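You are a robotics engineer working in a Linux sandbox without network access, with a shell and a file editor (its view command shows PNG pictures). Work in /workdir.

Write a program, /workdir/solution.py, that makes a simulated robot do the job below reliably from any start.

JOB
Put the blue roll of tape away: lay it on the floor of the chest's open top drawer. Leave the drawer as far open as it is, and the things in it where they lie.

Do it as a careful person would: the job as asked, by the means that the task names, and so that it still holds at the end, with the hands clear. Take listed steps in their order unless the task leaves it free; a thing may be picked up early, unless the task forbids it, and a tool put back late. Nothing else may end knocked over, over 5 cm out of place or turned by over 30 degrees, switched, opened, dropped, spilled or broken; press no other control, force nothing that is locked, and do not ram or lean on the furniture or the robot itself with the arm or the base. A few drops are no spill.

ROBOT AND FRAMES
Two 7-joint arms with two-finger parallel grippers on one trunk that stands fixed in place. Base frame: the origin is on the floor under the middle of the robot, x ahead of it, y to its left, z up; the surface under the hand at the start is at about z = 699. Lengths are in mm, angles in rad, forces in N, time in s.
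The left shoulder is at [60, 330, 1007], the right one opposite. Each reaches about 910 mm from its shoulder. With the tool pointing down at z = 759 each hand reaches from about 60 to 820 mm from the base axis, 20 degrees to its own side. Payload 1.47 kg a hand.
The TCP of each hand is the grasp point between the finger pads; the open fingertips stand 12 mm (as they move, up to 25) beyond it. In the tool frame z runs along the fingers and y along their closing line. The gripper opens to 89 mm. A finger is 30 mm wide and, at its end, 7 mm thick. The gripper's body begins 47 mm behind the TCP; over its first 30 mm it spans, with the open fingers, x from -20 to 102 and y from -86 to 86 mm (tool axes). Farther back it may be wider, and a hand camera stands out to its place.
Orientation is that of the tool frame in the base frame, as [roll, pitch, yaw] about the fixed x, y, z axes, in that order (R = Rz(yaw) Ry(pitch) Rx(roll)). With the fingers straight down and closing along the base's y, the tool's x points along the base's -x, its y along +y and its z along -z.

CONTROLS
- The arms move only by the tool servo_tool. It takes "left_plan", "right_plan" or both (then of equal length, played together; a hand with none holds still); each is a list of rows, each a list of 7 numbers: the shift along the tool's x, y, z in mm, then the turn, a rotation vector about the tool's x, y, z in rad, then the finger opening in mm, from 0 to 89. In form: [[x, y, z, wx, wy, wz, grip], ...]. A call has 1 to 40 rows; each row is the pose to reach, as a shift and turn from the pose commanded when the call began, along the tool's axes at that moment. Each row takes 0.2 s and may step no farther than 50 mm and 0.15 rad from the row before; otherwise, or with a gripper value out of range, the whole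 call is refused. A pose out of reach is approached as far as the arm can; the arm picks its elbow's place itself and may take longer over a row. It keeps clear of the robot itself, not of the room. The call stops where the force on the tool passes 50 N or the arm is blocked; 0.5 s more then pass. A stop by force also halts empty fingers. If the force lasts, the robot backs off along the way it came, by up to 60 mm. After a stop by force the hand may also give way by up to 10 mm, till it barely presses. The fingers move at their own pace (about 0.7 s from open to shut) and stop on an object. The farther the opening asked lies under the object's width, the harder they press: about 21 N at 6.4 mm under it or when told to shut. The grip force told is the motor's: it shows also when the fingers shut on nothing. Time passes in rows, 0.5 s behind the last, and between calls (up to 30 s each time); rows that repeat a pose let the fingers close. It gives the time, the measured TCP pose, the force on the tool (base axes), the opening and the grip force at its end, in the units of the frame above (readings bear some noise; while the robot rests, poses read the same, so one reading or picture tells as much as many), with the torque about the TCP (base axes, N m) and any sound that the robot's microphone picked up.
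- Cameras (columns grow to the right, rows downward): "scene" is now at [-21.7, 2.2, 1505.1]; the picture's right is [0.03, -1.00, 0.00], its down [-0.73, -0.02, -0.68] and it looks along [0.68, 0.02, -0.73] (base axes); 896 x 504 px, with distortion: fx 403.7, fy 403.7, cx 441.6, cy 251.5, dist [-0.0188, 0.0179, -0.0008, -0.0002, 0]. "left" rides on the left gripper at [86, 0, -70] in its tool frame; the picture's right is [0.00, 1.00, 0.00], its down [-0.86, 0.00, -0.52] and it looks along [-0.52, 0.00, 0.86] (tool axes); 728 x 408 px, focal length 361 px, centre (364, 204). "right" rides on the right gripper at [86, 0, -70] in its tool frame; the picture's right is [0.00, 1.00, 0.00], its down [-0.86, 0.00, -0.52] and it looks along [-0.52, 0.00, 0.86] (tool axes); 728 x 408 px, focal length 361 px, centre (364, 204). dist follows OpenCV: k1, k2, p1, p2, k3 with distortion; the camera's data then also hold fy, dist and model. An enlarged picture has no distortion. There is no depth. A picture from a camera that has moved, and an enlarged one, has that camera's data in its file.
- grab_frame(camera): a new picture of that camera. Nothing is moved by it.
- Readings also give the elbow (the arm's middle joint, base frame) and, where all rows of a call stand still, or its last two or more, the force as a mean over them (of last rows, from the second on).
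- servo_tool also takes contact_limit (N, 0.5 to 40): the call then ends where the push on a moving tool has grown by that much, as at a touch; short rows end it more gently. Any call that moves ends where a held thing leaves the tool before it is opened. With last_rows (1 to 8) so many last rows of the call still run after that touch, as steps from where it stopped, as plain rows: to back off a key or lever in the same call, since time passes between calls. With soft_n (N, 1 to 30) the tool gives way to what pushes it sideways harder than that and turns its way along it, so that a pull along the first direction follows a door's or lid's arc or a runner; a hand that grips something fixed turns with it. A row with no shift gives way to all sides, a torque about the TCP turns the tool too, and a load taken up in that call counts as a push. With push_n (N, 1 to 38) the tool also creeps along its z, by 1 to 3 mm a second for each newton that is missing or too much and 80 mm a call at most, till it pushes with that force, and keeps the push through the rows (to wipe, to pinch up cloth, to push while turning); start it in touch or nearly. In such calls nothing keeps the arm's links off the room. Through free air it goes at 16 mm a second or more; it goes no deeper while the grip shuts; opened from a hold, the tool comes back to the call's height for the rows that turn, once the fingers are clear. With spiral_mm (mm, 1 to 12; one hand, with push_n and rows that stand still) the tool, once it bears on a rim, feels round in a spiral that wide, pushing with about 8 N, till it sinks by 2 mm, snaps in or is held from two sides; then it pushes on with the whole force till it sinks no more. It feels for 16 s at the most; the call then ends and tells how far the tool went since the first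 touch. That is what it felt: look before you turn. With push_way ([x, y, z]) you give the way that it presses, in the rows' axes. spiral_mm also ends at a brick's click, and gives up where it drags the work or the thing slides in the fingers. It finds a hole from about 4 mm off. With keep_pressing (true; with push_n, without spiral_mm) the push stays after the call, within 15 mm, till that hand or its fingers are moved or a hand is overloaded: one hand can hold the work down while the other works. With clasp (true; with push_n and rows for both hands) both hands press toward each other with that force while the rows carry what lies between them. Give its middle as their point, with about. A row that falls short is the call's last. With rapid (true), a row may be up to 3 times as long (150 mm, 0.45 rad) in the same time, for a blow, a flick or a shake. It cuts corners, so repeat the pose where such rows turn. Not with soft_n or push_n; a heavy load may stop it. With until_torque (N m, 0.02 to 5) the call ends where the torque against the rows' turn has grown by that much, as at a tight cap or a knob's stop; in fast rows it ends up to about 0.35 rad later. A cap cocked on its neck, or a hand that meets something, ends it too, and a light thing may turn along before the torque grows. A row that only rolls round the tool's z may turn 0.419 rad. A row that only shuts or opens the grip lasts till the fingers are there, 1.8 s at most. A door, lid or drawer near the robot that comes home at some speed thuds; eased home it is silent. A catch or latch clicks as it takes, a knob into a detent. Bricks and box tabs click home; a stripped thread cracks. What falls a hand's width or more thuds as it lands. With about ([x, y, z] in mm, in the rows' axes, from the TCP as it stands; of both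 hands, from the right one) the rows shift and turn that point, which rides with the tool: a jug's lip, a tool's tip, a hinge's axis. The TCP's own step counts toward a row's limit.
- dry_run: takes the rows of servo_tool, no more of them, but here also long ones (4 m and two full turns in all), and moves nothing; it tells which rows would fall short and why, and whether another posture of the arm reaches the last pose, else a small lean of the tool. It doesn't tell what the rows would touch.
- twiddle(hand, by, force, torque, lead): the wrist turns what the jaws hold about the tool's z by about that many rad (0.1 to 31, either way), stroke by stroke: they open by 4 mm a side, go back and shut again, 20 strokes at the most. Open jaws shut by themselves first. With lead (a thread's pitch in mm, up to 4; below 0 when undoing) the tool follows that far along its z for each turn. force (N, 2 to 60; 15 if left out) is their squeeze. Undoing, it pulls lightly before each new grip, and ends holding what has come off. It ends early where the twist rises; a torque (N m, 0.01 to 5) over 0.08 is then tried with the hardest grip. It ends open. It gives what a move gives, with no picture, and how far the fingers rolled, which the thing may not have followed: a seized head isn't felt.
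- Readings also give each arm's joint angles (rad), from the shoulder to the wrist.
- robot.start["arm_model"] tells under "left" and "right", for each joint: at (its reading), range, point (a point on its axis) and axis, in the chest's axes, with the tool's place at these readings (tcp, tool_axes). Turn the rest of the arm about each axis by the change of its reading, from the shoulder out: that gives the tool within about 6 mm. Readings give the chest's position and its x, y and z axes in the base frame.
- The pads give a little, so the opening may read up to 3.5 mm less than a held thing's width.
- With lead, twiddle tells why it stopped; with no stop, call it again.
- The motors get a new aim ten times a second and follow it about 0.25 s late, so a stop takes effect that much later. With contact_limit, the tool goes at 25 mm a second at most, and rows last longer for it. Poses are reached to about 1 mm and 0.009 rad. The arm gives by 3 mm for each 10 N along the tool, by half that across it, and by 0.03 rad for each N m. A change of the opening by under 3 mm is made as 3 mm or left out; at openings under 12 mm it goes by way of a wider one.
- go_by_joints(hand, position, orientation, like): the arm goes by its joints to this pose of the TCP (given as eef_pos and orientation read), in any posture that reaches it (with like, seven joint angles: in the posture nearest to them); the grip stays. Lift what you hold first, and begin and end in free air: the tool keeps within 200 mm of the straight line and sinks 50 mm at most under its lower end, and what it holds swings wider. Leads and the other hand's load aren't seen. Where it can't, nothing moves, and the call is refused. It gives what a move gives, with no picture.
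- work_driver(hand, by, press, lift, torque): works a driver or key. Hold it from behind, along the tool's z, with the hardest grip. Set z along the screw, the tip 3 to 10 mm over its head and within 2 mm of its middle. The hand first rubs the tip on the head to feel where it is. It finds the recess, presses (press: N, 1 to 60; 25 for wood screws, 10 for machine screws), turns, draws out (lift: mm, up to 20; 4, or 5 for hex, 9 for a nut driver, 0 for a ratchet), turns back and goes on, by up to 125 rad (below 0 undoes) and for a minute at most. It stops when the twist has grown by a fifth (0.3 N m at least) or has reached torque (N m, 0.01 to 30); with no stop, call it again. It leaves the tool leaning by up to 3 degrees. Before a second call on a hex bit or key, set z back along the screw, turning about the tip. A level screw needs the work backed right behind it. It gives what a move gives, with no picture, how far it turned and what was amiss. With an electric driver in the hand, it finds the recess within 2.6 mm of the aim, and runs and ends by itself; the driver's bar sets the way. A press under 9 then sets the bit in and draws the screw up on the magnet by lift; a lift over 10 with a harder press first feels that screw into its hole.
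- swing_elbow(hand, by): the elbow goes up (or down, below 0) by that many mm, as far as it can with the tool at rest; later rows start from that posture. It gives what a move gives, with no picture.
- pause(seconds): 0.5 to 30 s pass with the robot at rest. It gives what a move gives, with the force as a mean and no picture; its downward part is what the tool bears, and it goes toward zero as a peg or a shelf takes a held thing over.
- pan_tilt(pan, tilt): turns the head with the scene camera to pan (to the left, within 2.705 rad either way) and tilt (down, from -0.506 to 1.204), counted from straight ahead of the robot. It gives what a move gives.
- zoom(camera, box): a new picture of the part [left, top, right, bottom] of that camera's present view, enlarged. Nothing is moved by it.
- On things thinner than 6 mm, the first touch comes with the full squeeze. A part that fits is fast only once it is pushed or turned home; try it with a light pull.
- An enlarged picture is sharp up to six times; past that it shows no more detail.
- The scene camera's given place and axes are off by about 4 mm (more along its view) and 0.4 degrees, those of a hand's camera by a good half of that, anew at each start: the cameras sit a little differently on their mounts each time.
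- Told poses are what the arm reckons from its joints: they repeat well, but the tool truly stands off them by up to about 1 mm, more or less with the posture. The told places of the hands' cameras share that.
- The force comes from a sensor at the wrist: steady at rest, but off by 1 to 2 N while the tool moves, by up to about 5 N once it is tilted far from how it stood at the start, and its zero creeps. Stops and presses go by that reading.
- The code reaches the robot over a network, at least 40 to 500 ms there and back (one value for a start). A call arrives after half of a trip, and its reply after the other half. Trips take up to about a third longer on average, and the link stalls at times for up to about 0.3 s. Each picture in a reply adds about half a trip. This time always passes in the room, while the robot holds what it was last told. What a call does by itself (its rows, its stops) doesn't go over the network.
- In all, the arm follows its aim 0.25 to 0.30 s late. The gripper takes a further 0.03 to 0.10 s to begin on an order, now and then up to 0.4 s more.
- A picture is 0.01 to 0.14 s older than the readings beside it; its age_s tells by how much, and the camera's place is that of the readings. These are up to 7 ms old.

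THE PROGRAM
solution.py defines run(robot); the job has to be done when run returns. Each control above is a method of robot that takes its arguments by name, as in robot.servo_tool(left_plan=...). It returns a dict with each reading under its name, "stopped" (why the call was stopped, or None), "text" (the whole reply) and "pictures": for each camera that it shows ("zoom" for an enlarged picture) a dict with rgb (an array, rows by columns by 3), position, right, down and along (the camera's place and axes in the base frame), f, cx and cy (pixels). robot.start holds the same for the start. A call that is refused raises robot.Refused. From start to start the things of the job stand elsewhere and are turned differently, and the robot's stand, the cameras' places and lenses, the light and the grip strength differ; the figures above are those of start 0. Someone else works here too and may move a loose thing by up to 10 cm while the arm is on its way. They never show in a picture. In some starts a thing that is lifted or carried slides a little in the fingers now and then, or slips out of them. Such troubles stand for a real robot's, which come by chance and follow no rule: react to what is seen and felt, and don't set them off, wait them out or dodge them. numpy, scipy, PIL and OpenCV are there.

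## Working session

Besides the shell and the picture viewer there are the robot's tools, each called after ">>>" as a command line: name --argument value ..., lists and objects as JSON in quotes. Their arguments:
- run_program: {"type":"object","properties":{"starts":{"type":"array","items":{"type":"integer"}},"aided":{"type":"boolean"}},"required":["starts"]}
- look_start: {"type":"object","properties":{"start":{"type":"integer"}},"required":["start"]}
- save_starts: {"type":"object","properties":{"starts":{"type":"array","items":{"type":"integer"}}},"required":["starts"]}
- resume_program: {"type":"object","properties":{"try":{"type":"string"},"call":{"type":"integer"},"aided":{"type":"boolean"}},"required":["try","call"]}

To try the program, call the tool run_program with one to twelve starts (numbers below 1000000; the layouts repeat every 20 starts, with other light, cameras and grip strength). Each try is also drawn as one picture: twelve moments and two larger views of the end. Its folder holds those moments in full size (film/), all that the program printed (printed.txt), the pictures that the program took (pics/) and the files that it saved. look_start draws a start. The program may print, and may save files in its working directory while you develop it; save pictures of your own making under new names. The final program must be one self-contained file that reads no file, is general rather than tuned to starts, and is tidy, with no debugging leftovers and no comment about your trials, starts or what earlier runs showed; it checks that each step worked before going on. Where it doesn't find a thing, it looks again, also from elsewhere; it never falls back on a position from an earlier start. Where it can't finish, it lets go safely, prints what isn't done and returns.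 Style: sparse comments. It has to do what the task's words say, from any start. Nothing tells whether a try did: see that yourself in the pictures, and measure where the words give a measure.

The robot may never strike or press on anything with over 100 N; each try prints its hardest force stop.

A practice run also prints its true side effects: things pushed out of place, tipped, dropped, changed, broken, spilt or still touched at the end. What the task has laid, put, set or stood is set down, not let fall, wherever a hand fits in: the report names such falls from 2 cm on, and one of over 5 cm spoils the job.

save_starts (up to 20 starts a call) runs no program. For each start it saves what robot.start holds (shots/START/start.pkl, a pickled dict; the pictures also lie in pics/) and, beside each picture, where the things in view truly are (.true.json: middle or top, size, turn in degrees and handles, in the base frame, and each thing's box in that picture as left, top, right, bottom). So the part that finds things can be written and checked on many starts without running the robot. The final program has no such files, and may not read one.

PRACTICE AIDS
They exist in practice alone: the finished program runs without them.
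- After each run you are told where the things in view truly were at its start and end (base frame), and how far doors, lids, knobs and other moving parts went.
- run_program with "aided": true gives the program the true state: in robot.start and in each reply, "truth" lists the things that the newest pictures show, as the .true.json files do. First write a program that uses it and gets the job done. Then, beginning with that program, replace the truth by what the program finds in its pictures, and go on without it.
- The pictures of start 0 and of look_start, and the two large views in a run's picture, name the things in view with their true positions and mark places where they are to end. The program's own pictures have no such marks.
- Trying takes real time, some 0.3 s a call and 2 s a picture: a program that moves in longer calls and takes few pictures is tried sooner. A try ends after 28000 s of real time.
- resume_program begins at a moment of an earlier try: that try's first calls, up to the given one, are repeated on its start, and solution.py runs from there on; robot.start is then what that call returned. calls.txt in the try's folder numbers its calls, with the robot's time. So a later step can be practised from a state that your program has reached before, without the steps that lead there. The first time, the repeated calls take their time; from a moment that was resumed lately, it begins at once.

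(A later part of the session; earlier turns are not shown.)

View /workdir/pics/m0.png

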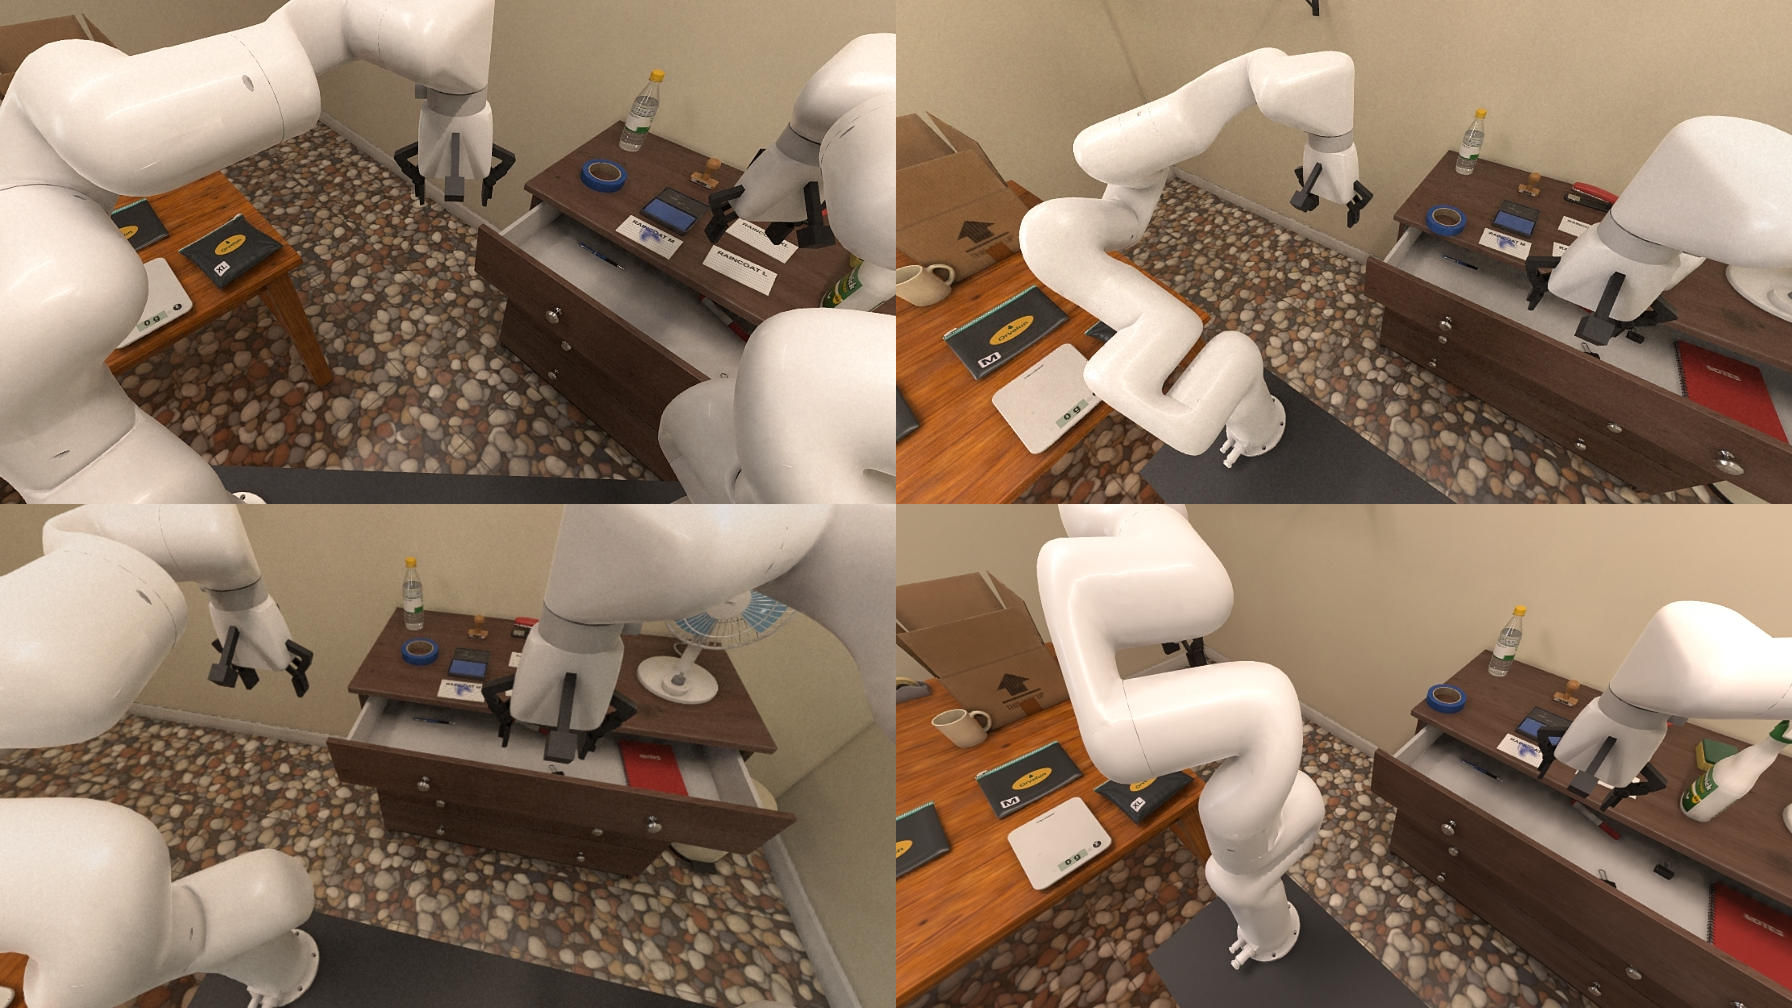

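View /workdir/pics/m4.png

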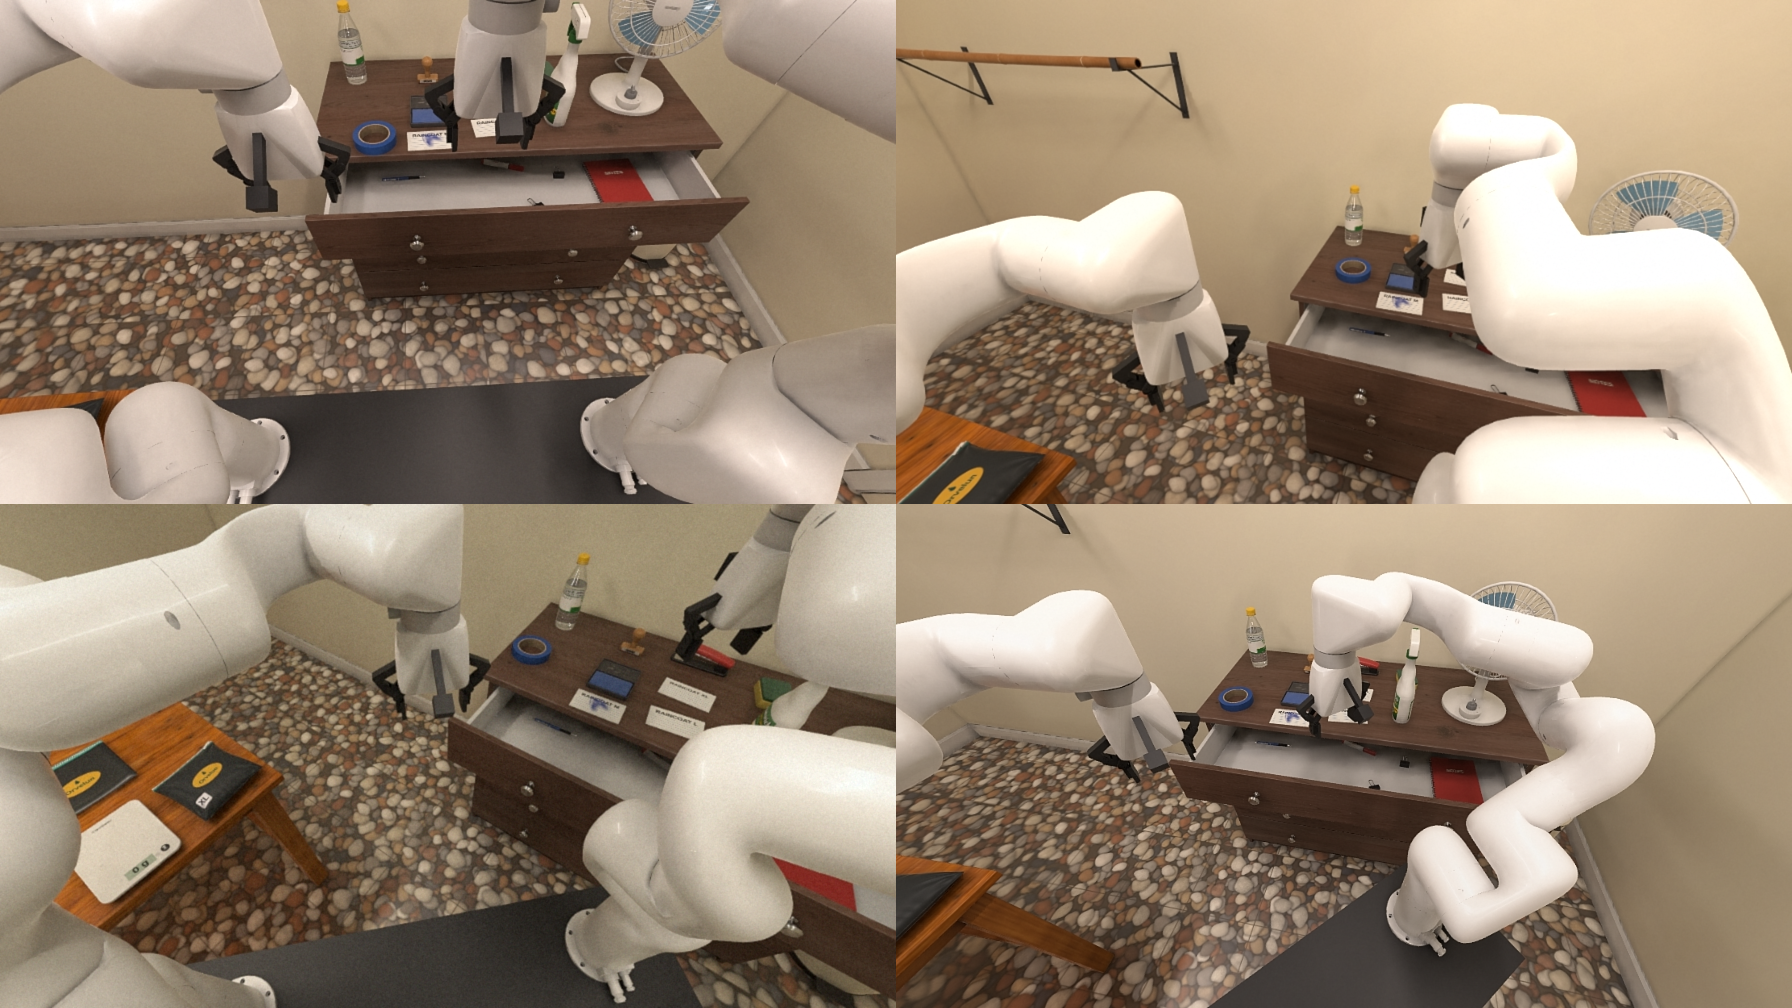

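View /workdir/pics/m8.png

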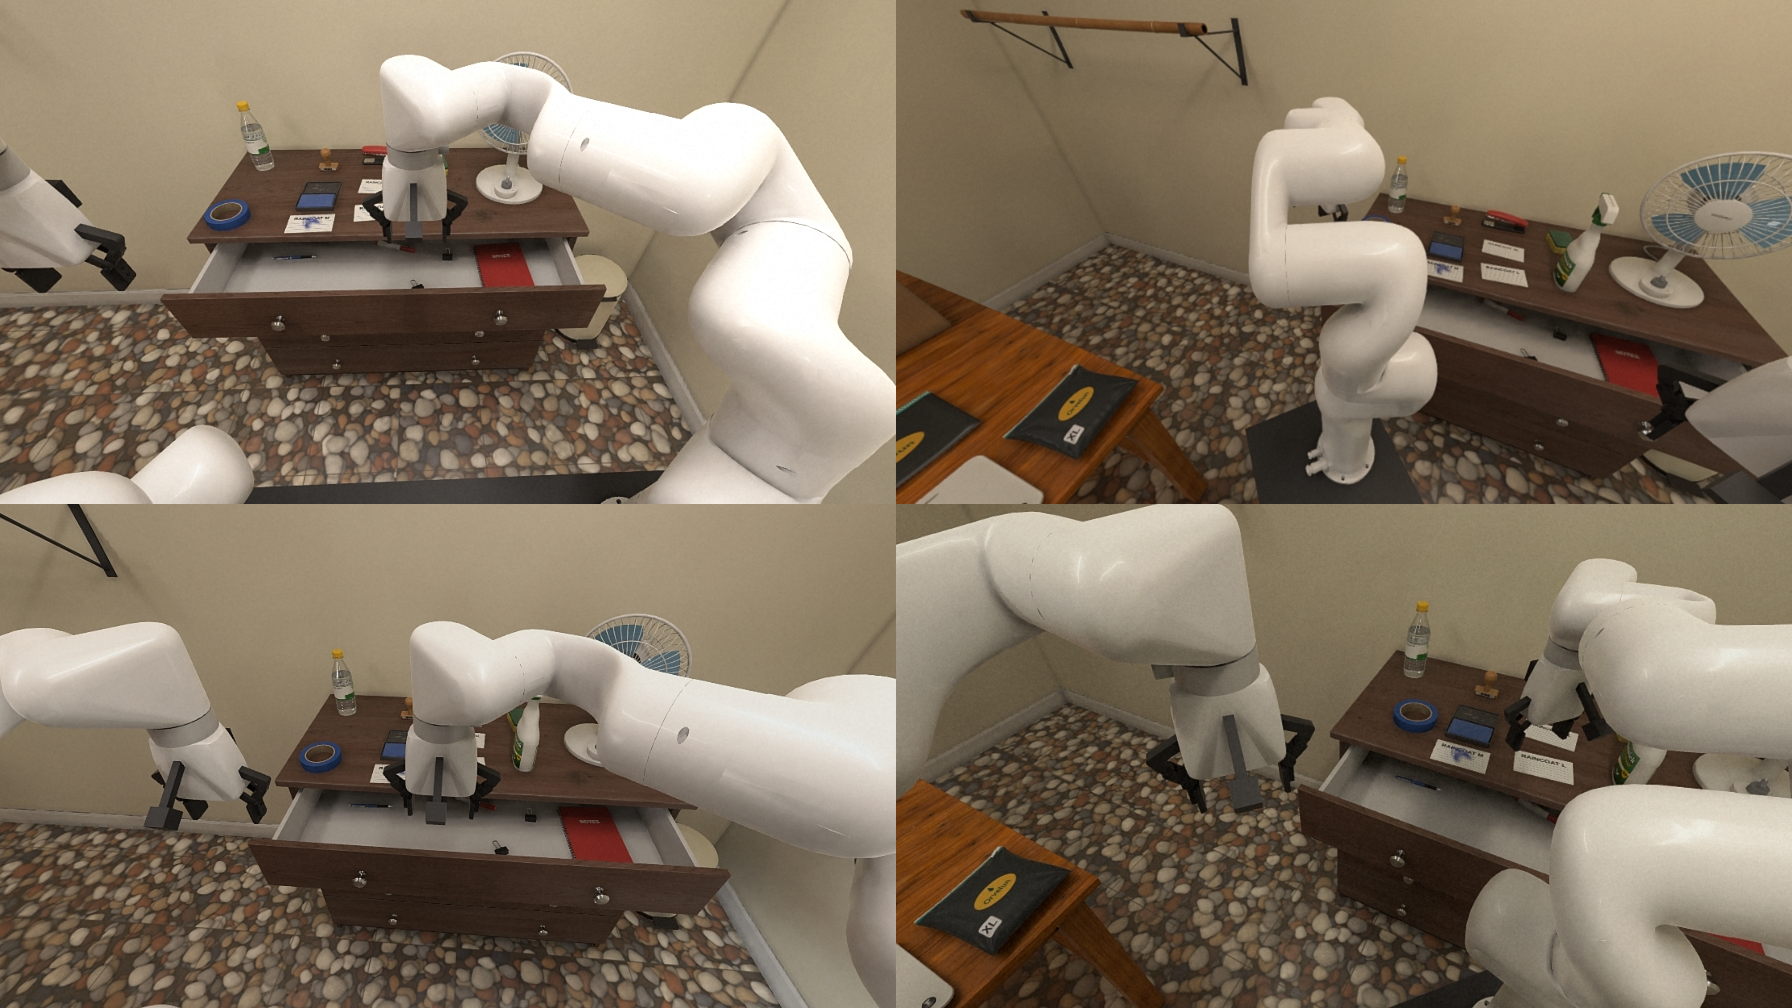

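View /workdir/pics/m12.png

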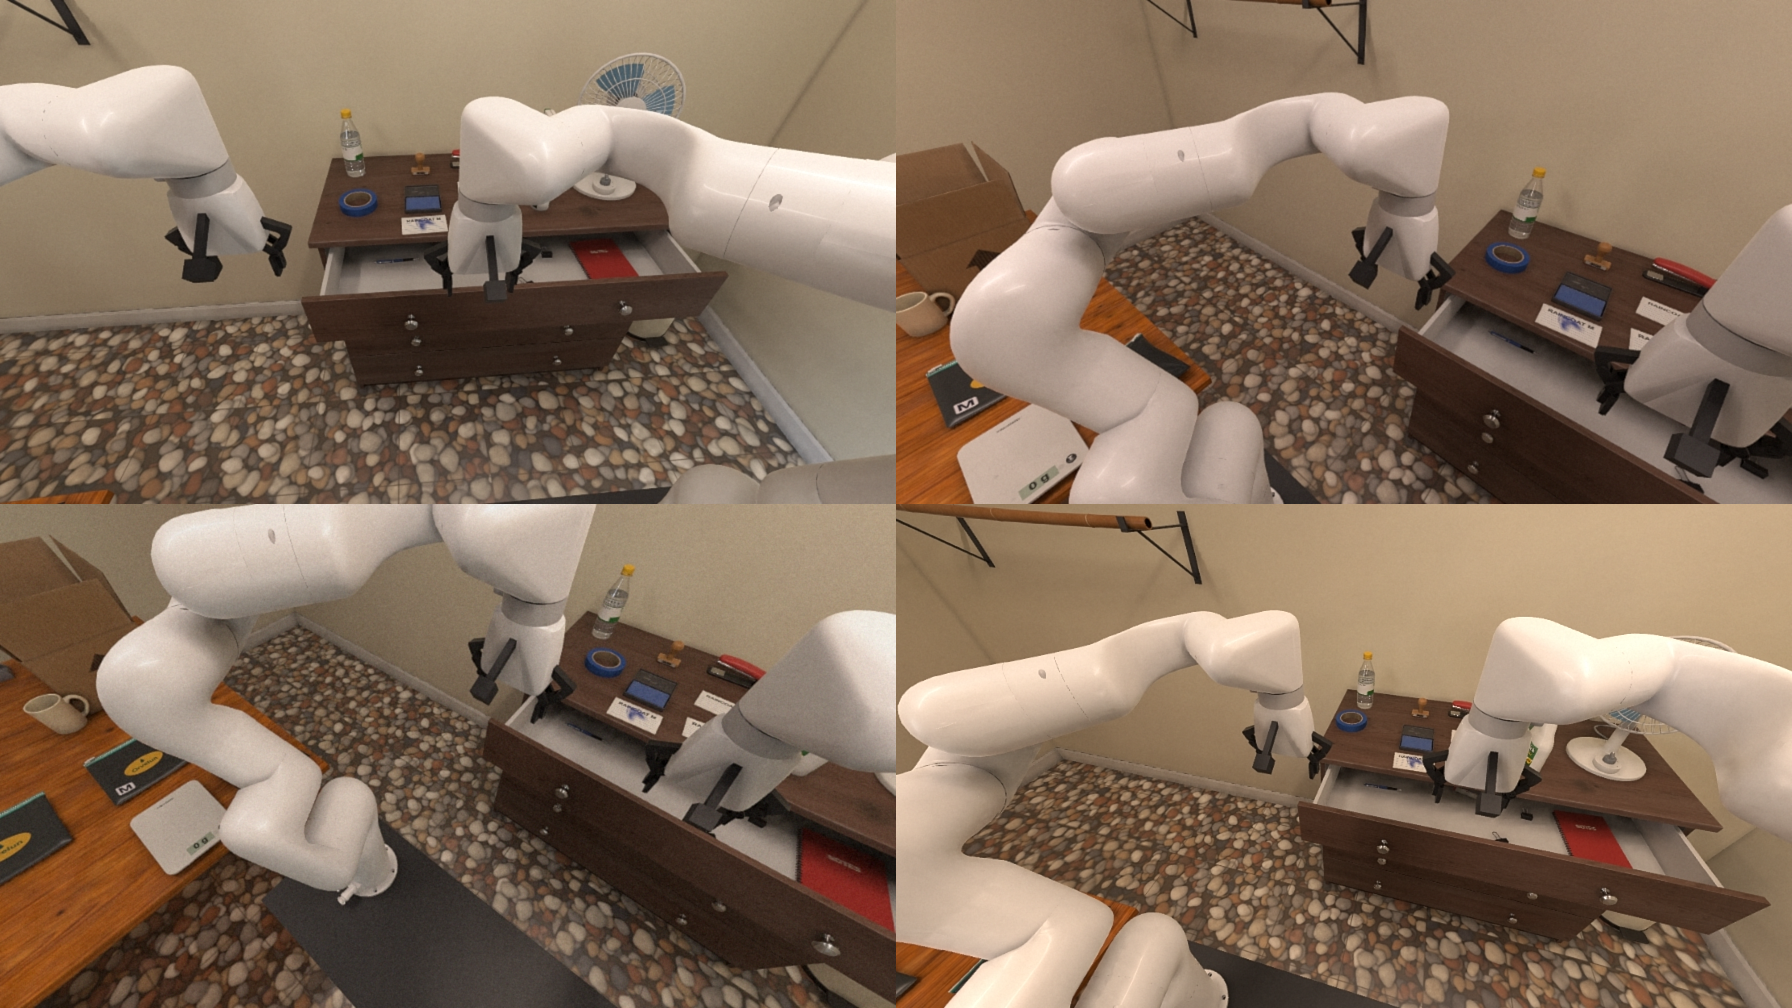

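View /workdir/pics/m16.png

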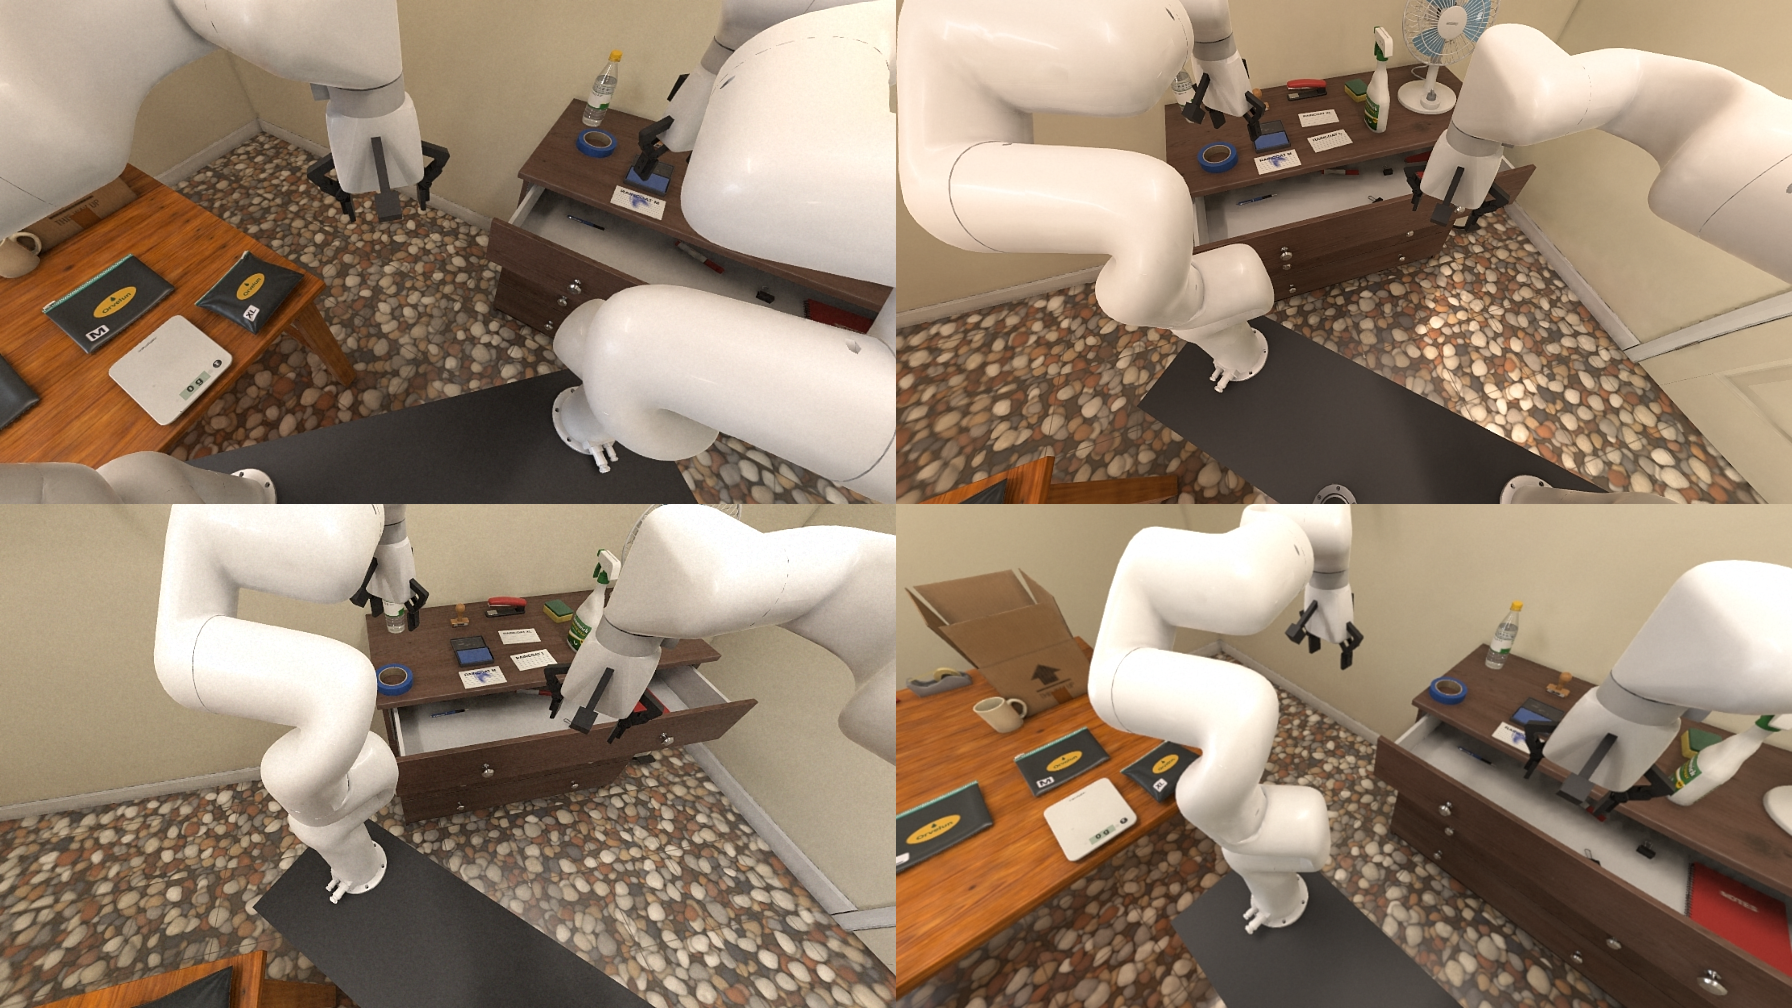

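```bash
cd /workdir; cat > dump2.py <<'E'
import pickle, json, sys
import numpy as np
for s in range(20):
    d=pickle.load(open(f'shots/{s}/start.pkl','rb'))
    t=json.load(open(f'shots/{s}/pics/000_scene.true.json'))
    T={th['name']:th for th in t['things']}
    ins=T['top chest drawer inside']; c=np.array(ins['top'][:2]); a=np.radians(ins['yaw'])
    u=np.array([np.cos(a),np.sin(a)]); v=np.array([-u[1],u[0]])
    f=lambda p:(round((np.array(p[:2])-c)@u),round((np.array(p[:2])-c)@v))
    tp=np.array(T['masking tape']['centre'])
    print(s,ins['yaw'],'tape',f(tp),'base',f([0,0]),'Lsh',f([60,330]),'Rsh',f([60,-330]),'dL',round(np.hypot(*(tp[:2]-[60,330]))),'dR',round(np.hypot(*(tp[:2]-[60,-330]))), 'Lh',f(d['left_eef_pos']),'Rh',f(d['right_eef_pos']))
    if s in (0,11,18,8):
        for th in t['things']:
            if 'centre' in th: print('     ',th['name'],f(th['centre']),th.get('size'),th.get('yaw',0)-ins['yaw'],[f(h) for h in th.get('handles',[])])
E
python3 dump2.py
```

```text
0 -135.0 tape (-420, 129) base (-100, -754) Lsh (-375, -945) Rsh (91, -479) dL 1075 dR 794 Lh (-425, -425) Rh (-84, -114)
      masking tape (-420, 129) [112.0, 112.0, 25.0] 133.0 []
      index card (-50, 66) [127.0, 76.0, 2.0] 5.0 []
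      ink-blotted card (-230, 18) [127.0, 76.0, 2.0] 2.0 []
      spray bottle (120, 105) [111.0, 58.0, 270.0] 270.0 []
      ink pad (-230, 145) [110.0, 144.0, 16.0] 0.0 []
      top chest drawer (0, -64) None 135.0 [(-279, -247), (279, -247)]
      pen (-163, -134) [142.0, 12.0, 10.0] 14.0 []
      index card (-50, 196) [127.0, 76.0, 2.0] -4.0 []
      binder clip (59, -85) [32.0, 53.0, 17.0] 25.0 []
      marker pen (-8, 79) [135.0, 20.0, 18.0] -20.0 []
1 -90.0 tape (-403, 12) base (-200, -754) Lsh (-530, -694) Rsh (130, -694) dL 717 dR 885 Lh (-554, -354) Rh (-119, -370)
2 -90.0 tape (-388, 163) base (-100, -754) Lsh (-430, -694) Rsh (230, -694) dL 858 dR 1057 Lh (-506, -341) Rh (-57, -437)
3 -90.0 tape (-495, 65) base (-100, -754) Lsh (-430, -694) Rsh (230, -694) dL 762 dR 1050 Lh (-795, -529) Rh (-116, -264)
4 -90.0 tape (-379, 23) base (-250, -754) Lsh (-580, -694) Rsh (80, -694) dL 745 dR 851 Lh (-429, -406) Rh (-159, -373)
5 -135.0 tape (-398, 127) base (-199, -854) Lsh (-475, -1045) Rsh (-8, -578) dL 1174 dR 805 Lh (-452, -554) Rh (-136, -281)
6 -135.0 tape (-474, 126) base (-199, -754) Lsh (-475, -945) Rsh (-8, -478) dL 1071 dR 762 Lh (-422, -432) Rh (-97, -124)
7 -135.0 tape (-440, 68) base (0, -754) Lsh (-276, -945) Rsh (191, -478) dL 1026 dR 834 Lh (-322, -421) Rh (-41, -230)
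8 -90.0 tape (-465, 49) base (100, -754) Lsh (-230, -694) Rsh (430, -694) dL 779 dR 1163 Lh (-360, -435) Rh (80, -292)
      masking tape (-465, 49) [112.0, 112.0, 25.0] -60.0 []
      spray bottle (120, 106) [111.0, 58.0, 270.0] 270.0 []
      binder clip (59, -84) [32.0, 53.0, 17.0] 25.0 []
      top chest drawer (0, -64) None 90.0 [(-279, -246), (279, -246)]
      index card (-50, 66) [127.0, 76.0, 2.0] 5.0 []
9 -45.0 tape (-486, 161) base (-151, -804) Lsh (-342, -528) Rsh (125, -995) dL 705 dR 1308 Lh (-521, -170) Rh (51, -555)
10 -90.0 tape (-451, 61) base (-50, -704) Lsh (-380, -644) Rsh (280, -644) dL 709 dR 1016 Lh (-414, -350) Rh (-83, -313)
11 -135.0 tape (-373, 108) base (-199, -754) Lsh (-475, -945) Rsh (-8, -478) dL 1058 dR 690 Lh (-409, -512) Rh (-103, -107)
      masking tape (-373, 108) [112.0, 112.0, 25.0] 13.0 []
      ink-blotted card (-230, 18) [127.0, 76.0, 2.0] 2.0 []
      index card (-49, 66) [127.0, 76.0, 2.0] 5.0 []
      spray bottle (120, 106) [111.0, 58.0, 270.0] 270.0 []
      ink pad (-230, 146) [110.0, 144.0, 16.0] 0.0 []
      top chest drawer (0, -64) None 135.0 [(-279, -246), (279, -245)]
      pen (-163, -132) [142.0, 12.0, 10.0] 14.0 []
      index card (-49, 197) [127.0, 76.0, 2.0] -4.0 []
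      marker pen (-8, 79) [135.0, 20.0, 18.0] -20.0 []
      pen (-322, 42) [142.0, 12.0, 10.0] 3.0 []
12 -90.0 tape (-424, 129) base (-250, -804) Lsh (-580, -744) Rsh (80, -744) dL 887 dR 1008 Lh (-513, -391) Rh (-154, -424)
13 -90.0 tape (-430, 165) base (-200, -754) Lsh (-530, -694) Rsh (130, -694) dL 865 dR 1025 Lh (-473, -380) Rh (-120, -370)
14 -90.0 tape (-378, 169) base (-200, -754) Lsh (-530, -694) Rsh (130, -694) dL 876 dR 1001 Lh (-402, -418) Rh (-115, -372)
15 -90.0 tape (-473, 185) base (-250, -754) Lsh (-580, -694) Rsh (80, -694) dL 885 dR 1038 Lh (-480, -352) Rh (-152, -375)
16 -135.0 tape (-401, 200) base (-350, -804) Lsh (-626, -995) Rsh (-159, -528) dL 1216 dR 767 Lh (-563, -565) Rh (-245, -243)
17 -45.0 tape (-396, 79) base (-250, -754) Lsh (-441, -478) Rsh (25, -945) dL 559 dR 1107 Lh (-314, -116) Rh (3, -456)
18 -45.0 tape (-491, 49) base (-450, -704) Lsh (-641, -428) Rsh (-175, -894) dL 500 dR 995 Lh (-469, -47) Rh (-204, -400)
      masking tape (-491, 49) [112.0, 112.0, 25.0] -66.0 []
      ink-blotted card (-231, 18) [127.0, 76.0, 2.0] 2.0 []
      ink pad (-230, 146) [110.0, 144.0, 16.0] 0.0 []
      water bottle (-450, 326) [64.0, 64.0, 213.0] 90.0 []
      pen (-322, 42) [142.0, 12.0, 10.0] 3.0 []
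19 -90.0 tape (-485, 65) base (-100, -754) Lsh (-430, -694) Rsh (230, -694) dL 761 dR 1043 Lh (-614, -331) Rh (-110, -362)
```

```bash
cd /workdir; cat > k.py <<'E'
import pickle, numpy as np
np.set_printoptions(precision=2,suppress=True,linewidth=200)
for s in range(20):
    d=pickle.load(open(f'shots/{s}/start.pkl','rb'))
    print(s,np.array(d['left_joint angles']),np.array(d['right_joint angles']),np.array(d['left_elbow']).round(),np.array(d['right_elbow']).round(), [ (c,p['f'],p['rgb'].shape[:2],'dist' in p) for c,p in d['pictures'].items()])
E
python3 k.py
python3 -c "
from PIL import Image
im=Image.new('RGB',(728*2,408*3))
for i,(s,c) in enumerate([(0,'right'),(6,'right'),(9,'left'),(17,'left'),(18,'left'),(10,'left')]):
    im.paste(Image.open(f'/workdir/shots/{s}/pics/000_{c}.png'),(728*(i%2),408*(i//2)))
im.save(f'/workdir/pics/h.png')
"
```

```text
0 [ 0.5   0.18  0.22  1.41 -0.04  1.56 -2.42] [-1.29 -0.38  0.79  2.01  0.27  1.41  2.56] [ 145.  271. 1286.] [  75. -247. 1293.] [('scene', 403.7, (504, 896), True), ('right', 360.9, (408, 728), False), ('left', 360.9, (408, 728), False)]
1 [ 1.42 -1.02 -0.83  2.08 -0.71  1.82 -2.46] [ 0.76 -0.24 -0.09  1.93 -0.02  1.45 -2.47] [  63.  564. 1191.] [  50. -346. 1304.] [('scene', 329.0, (504, 896), True), ('right', 360.9, (408, 728), False), ('left', 360.9, (408, 728), False)]
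2 [-0.67 -0.41  0.35  2.01  0.14  1.53  2.79] [ 0.69 -0.26  0.12  1.73  0.03  1.67 -2.33] [  14.  271. 1295.] [  36. -341. 1304.] [('scene', 365.1, (504, 896), True), ('right', 360.9, (408, 728), False), ('left', 360.9, (408, 728), False)]
3 [-1.57 -0.24  0.35  1.75  0.08  1.62  1.92] [ 0.5   0.27  0.22  1.42 -0.06  1.46 -2.42] [  78.  308. 1303.] [ 166. -259. 1276.] [('scene', 358.7, (504, 896), True), ('right', 360.9, (408, 728), False), ('left', 360.9, (408, 728), False)]
4 [ 0.98 -0.54 -0.35  2.09 -0.18  1.57 -2.46] [ 0.76 -0.21 -0.1   1.68 -0.02  1.67 -2.48] [  14.  431. 1283.] [  57. -340. 1304.] [('scene', 365.4, (504, 896), True), ('right', 360.9, (408, 728), False), ('left', 360.9, (408, 728), False)]
5 [ 0.69  0.05  0.15  1.61 -0.01  1.48 -2.3 ] [-1.04 -0.54  0.43  1.92  0.22  1.72  2.51] [ 106.  282. 1297.] [  24. -226. 1283.] [('scene', 370.1, (504, 896), True), ('right', 360.9, (408, 728), False), ('left', 360.9, (408, 728), False)]
6 [ 0.74  0.15  0.16  1.46 -0.02  1.54 -2.24] [-1.18 -0.38  0.47  1.78  0.17  1.7   2.43] [ 124.  260. 1289.] [  57. -262. 1297.] [('scene', 355.7, (504, 896), True), ('right', 360.9, (408, 728), False), ('left', 360.9, (408, 728), False)]
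7 [ 0.5   0.18  0.23  1.48 -0.04  1.49 -2.42] [ 1.29 -0.9  -0.83  2.14 -0.62  1.68 -2.53] [ 143.  271. 1287.] [  39. -541. 1216.] [('scene', 315.2, (504, 896), True), ('right', 360.9, (408, 728), False), ('left', 360.9, (408, 728), False)]
8 [-0.94 -0.63  0.29  2.05  0.17  1.69  2.46] [ 0.61  0.2   0.13  1.44 -0.03  1.5  -2.41] [  -6.  215. 1273.] [ 147. -262. 1283.] [('scene', 360.5, (504, 896), True), ('right', 360.9, (408, 728), False), ('left', 360.9, (408, 728), False)]
9 [-1.21 -0.26 -0.04  1.98 -0.01  1.43  1.9 ] [ 0.87 -0.07  0.08  1.58  0.01  1.63 -2.19] [  49.  307. 1304.] [  78. -302. 1303.] [('scene', 319.9, (504, 896), True), ('right', 360.9, (408, 728), False), ('left', 360.9, (408, 728), False)]
10 [ 1.32 -1.1  -0.71  2.15 -0.66  1.89 -2.44] [ 0.75  0.05  0.08  1.62 -0.    1.47 -2.31] [  32.  574. 1175.] [ 105. -282. 1297.] [('scene', 363.1, (504, 896), True), ('right', 360.9, (408, 728), False), ('left', 360.9, (408, 728), False)]
11 [ 0.8  -0.08  0.13  1.54  0.01  1.68 -2.21] [-1.05 -0.36  0.43  2.09  0.15  1.38  2.46] [  76.  304. 1303.] [  49. -267. 1298.] [('scene', 414.1, (504, 896), True), ('right', 360.9, (408, 728), False), ('left', 360.9, (408, 728), False)]
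12 [ 0.89 -0.47 -0.52  1.99 -0.23  1.56 -2.72] [ 0.86 -0.28 -0.2   2.   -0.06  1.42 -2.46] [  23.  418. 1289.] [  47. -362. 1303.] [('scene', 372.8, (504, 896), True), ('right', 360.9, (408, 728), False), ('left', 360.9, (408, 728), False)]
13 [ 0.87 -0.61 -0.46  2.09 -0.26  1.61 -2.67] [ 0.74 -0.23 -0.07  1.93 -0.02  1.45 -2.47] [  -6.  444. 1274.] [  50. -344. 1304.] [('scene', 379.4, (504, 896), True), ('right', 360.9, (408, 728), False), ('left', 360.9, (408, 728), False)]
14 [ 1.03 -0.62 -0.38  2.06 -0.22  1.66 -2.44] [ 0.75 -0.25 -0.09  2.03 -0.02  1.37 -2.47] [  10.  452. 1274.] [  47. -349. 1304.] [('scene', 336.0, (504, 896), True), ('right', 360.9, (408, 728), False), ('left', 360.9, (408, 728), False)]
15 [ 1.36 -0.63 -0.74  2.01 -0.41  1.62 -2.44] [ 0.74 -0.26 -0.09  1.85 -0.02  1.55 -2.49] [  66.  475. 1267.] [  44. -351. 1304.] [('scene', 318.1, (504, 896), True), ('right', 360.9, (408, 728), False), ('left', 360.9, (408, 728), False)]
16 [ 0.82 -0.09  0.1   1.56  0.01  1.67 -2.22] [-1.09 -0.62  0.37  2.01  0.21  1.71  2.39] [  73.  308. 1304.] [  16. -206. 1274.] [('scene', 347.7, (504, 896), True), ('right', 360.9, (408, 728), False), ('left', 360.9, (408, 728), False)]
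17 [-0.84 -0.34  0.32  2.03  0.1   1.44  2.59] [ 0.76  0.04  0.07  1.72 -0.    1.39 -2.31] [  38.  281. 1300.] [ 103. -284. 1298.] [('scene', 314.8, (504, 896), True), ('right', 360.9, (408, 728), False), ('left', 360.9, (408, 728), False)]
18 [-1.32 -0.3   0.8   1.8   0.21  1.55  2.59] [ 0.78  0.07  0.07  1.56 -0.    1.51 -2.29] [  84.  271. 1298.] [ 110. -276. 1295.] [('scene', 324.1, (504, 896), True), ('right', 360.9, (408, 728), False), ('left', 360.9, (408, 728), False)]
19 [-0.72 -0.23  0.21  1.85  0.05  1.52  2.63] [ 0.73  0.01  0.07  1.59  0.    1.55 -2.34] [  54.  310. 1304.] [  98. -291. 1300.] [('scene', 330.3, (504, 896), True), ('right', 360.9, (408, 728), False), ('left', 360.9, (408, 728), False)]
```

View /workdir/pics/h.png

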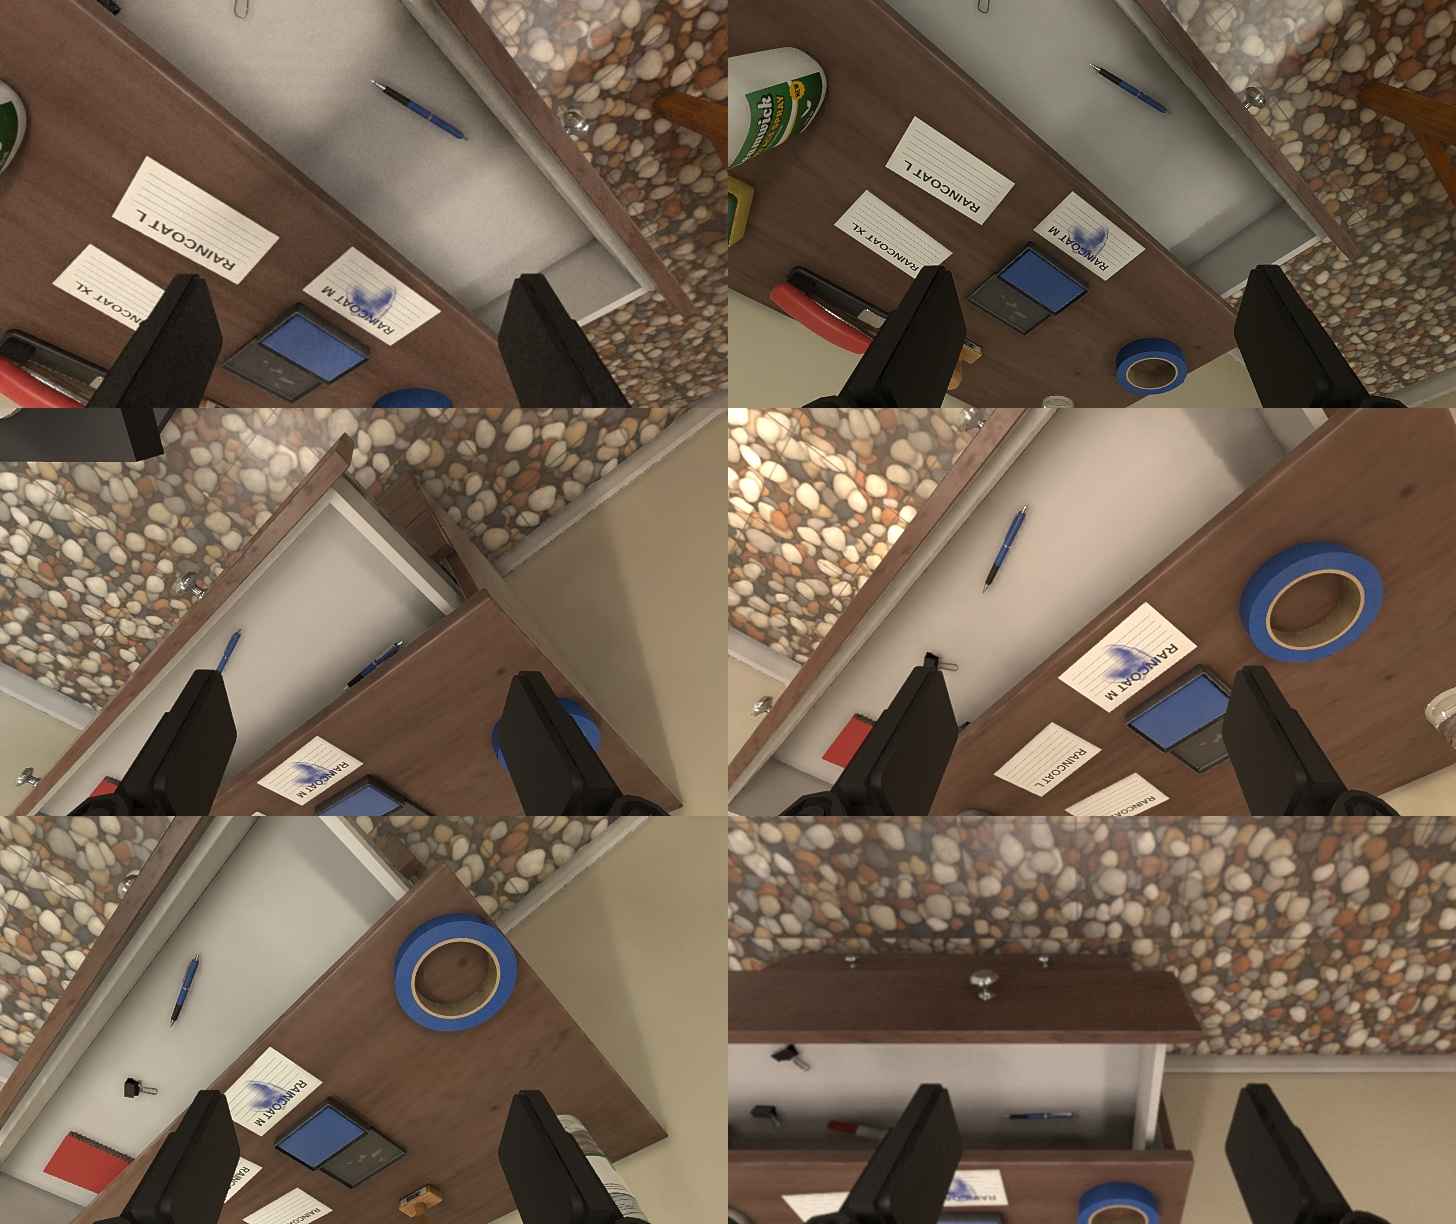

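```bash
cd /workdir; mkdir -p dev; cat > dev/base.py <<'E'
import numpy as np
import cv2
from scipy.spatial.transform import Rotation

def tool_axes(heading, tilt):
    h = np.array([np.cos(heading), np.sin(heading), 0.0]); up=np.array([0,0,1.])
    z = np.sin(tilt) * h - np.cos(tilt) * up
    x = np.cos(tilt) * h + np.sin(tilt) * up
    return np.column_stack([x, np.cross(z, x), z])

def wrap(a): return (a+np.pi)%(2*np.pi)-np.pi

class Hand:
    def __init__(s, robot, side):
        s.robot, s.side = robot, side
        s.read(robot.start)
        s.grip=89
        s.shoulder=np.array([60,330 if side=='left' else -330,1007.])
    def read(s, r):
        s.pos=np.array(r[s.side+'_eef_pos']); s.R=Rotation.from_euler('xyz',r[s.side+'_orientation']).as_matrix()
        s.q=np.array(r[s.side+'_joint angles']); s.last=r
    def angles(s):
        y=s.R[:,1]; heading=np.arctan2(y[0],-y[1])
        return heading, np.arctan2(s.R[2,0],-s.R[2,2])
    def go(s,pos,heading,tilt,grip=None,step=30,**kw):
        if grip is not None: s.grip=grip
        h0,t0=s.angles()
        az0=np.arctan2(*(s.pos-s.shoulder)[1::-1]); az1=np.arctan2(*(np.array(pos)-s.shoulder)[1::-1])
        rel0=wrap(h0-az0); rel1=wrap(heading-az1)
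        h1=h0+(rel1-rel0)+wrap(az1-az0)
        p0=s.pos.copy(); pos=np.array(pos,float)
        n=int(max(2,np.linalg.norm(pos-p0)/step+1,np.hypot(h1-h0,tilt-t0)/0.12+1))
        P=[(p0+(pos-p0)*k/n,tool_axes(h0+(h1-h0)*k/n,t0+(tilt-t0)*k/n)) for k in range(1,n+1)]
        while P:
            part,P=P[:20],P[20:]
            rows=[list(s.R.T@(p-s.pos))+list(Rotation.from_matrix(s.R.T@R).as_rotvec())+[s.grip] for p,R in part]
            r=s.robot.servo_tool(**{s.side+'_plan':rows},**kw); s.read(r)
        print(s.side,'go',pos.round(),'->',s.pos,np.degrees(s.angles()).round(1),s.q,r[s.side+'_elbow'],r['stopped'],list(r['pictures']))
        return r
E
cat > dev/ex1.py <<'E'
def run(robot):
    T={t['name']:t for t in robot.start['truth']}
    ins=T['top chest drawer inside']; c=np.array(ins['top'][:2]+[0]); a=np.radians(ins['yaw'])
    u=np.array([np.cos(a),np.sin(a),0]); v=np.array([-u[1],u[0],0])
    W=lambda x,y,z:c+x*u+y*v+np.array([0,0,z])
    L=Hand(robot,'left'); R=Hand(robot,'right')
    hv=a+np.pi/2
    r=L.go(L.pos+[0,0,40],*L.angles())
    print(r['text'])
    for (x,y,z) in [(-380,-260,1080),(-380,-160,1080),(-380,-60,1080),(-420,-140,950),(-420,-230,950),(-420,-50,950)]:
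        r=L.go(W(x,y,z),hv,np.radians(31))
        robot.grab_frame(camera='left')
    r=L.go(W(-400,-108,950),a,np.radians(31),grip=20)
    robot.grab_frame(camera='left')
    r=L.go(W(-450,-108,950),a+np.pi,np.radians(0),grip=20)
    robot.grab_frame(camera='left')
    for g in (20,40):
      for h in (0,np.pi/2):
        L.go([450,100,1150],h,0,grip=g)
        robot.pan_tilt(pan=0.2,tilt=0.55)
        print(robot.zoom(camera='scene',box=[298,100,598,400])['text'])
E
cat dev/base.py dev/ex1.py > solution.py
```

```text
(no output)
```

>>> run_program --starts '[10]' --aided true

```text
start 10: the program crashed; ended at 5 s after 3 calls; force stops 0; side effects: none; picture: runs/002_start10/film.png
truly, at the start (base frame, mm): masking tape middle [765.0, 401.0, 872.0], turned 96.0 degrees; top chest drawer inside top [704.0, -50.0, 699.0], turned -90.0 degrees; ink-blotted card middle [722.0, 180.0, 861.0], turned -88.0 degrees; pen middle [571.0, 114.0, 704.0], turned -76.0 degrees; index card middle [770.0, 0.0, 861.0], turned -85.0 degrees; top chest drawer middle [640.0, -50.0, 730.0], slid to 200.0 (shut 0.0, open 373.0)
truly, at the end (base frame, mm): masking tape middle [765.0, 401.0, 872.0], turned 96.0 degrees; top chest drawer inside top [704.0, -50.0, 699.0], turned -90.0 degrees; ink-blotted card middle [722.0, 180.0, 861.0], turned -88.0 degrees; pen middle [571.0, 114.0, 704.0], turned -76.0 degrees; index card middle [770.0, 0.0, 861.0], turned -85.0 degrees; top chest drawer middle [640.0, -50.0, 730.0], slid to 200.0 (shut 0.0, open 373.0)
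truly, parts that move: top chest drawer slides from 0 (shut) to 373 (open) mm: 200 at the start, 200 to 200 on the way, 200 at the end
left go [ 354.  364. 1134.] -> [ 354.   364.1 1134. ] [-179.9    0. ] [ 1.337 -1.03  -0.677  2.019 -0.62   1.958 -2.459] [39.0, 560.8, 1192.9] None []
t: 1.2
left_eef_pos: [354.0, 364.1, 1134.0]
left_orientation: [-3.141, 0.0, -3.14]
left_contact_force: [0.3, 0.0, -0.2]
left_torque: [0.0, 0.04, -0.01]
left_grip_width: 88.8
left_gripper_force: 0.1
left_joint angles: [1.337, -1.03, -0.677, 2.019, -0.62, 1.958, -2.459]
left_elbow: [39.0, 560.8, 1192.9]
right_eef_pos: [390.6, 32.6, 1093.0]
right_orientation: [-3.142, 0.0, 3.138]
right_contact_force: [0.0, 0.0, 0.1]
right_torque: [0.0, -0.01, 0.0]
right_grip_width: 88.8
right_gripper_force: 0.0
right_joint angles: [0.752, 0.047, 0.082, 1.625, -0.003, 1.471, -2.306]
right_elbow: [104.8, -282.1, 1297.1]
left joints allow a turn about the tool's z of: [1.396, -6.283]
chest position: [-0.1, -0.2, 1006.9]
chest axes: [[1.0, 0.0, 0.0], [0.0, 1.0, 0.0], [0.0, 0.0, 1.0]]
head pan, tilt: [0.07, 0.668]
Traceback (most recent call last):
  File "solution.py", line 50, in run
    r=L.go(W(x,y,z),hv,np.radians(31))
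  File "solution.py", line 37, in go
    r=s.robot.servo_tool(**{s.side+'_plan':rows},**kw); s.read(r)
Refused: row 1 steps farther than a row can; nothing moved
```

```bash
cd /workdir; ls runs/002_start10 runs/002_start10/*/; cut -c1-600 runs/002_start10/calls.txt
```

```text
runs/002_start10:
calls.txt
film
film.png
pics
printed.txt
solution.py

runs/002_start10/film/:
00_0s.png
01_0s.png
02_0s.png
03_0s.png
04_0s.png
05_0s.png
06_5s.png
07_5s.png
08_5s.png
09_5s.png
10_5s.png
11_5s.png

runs/002_start10/pics/:
000_left.json
000_left.png
000_right.json
000_right.png
000_scene.json
000_scene.png
1 1.2 s servo_tool
2 4.5 s servo_tool
```

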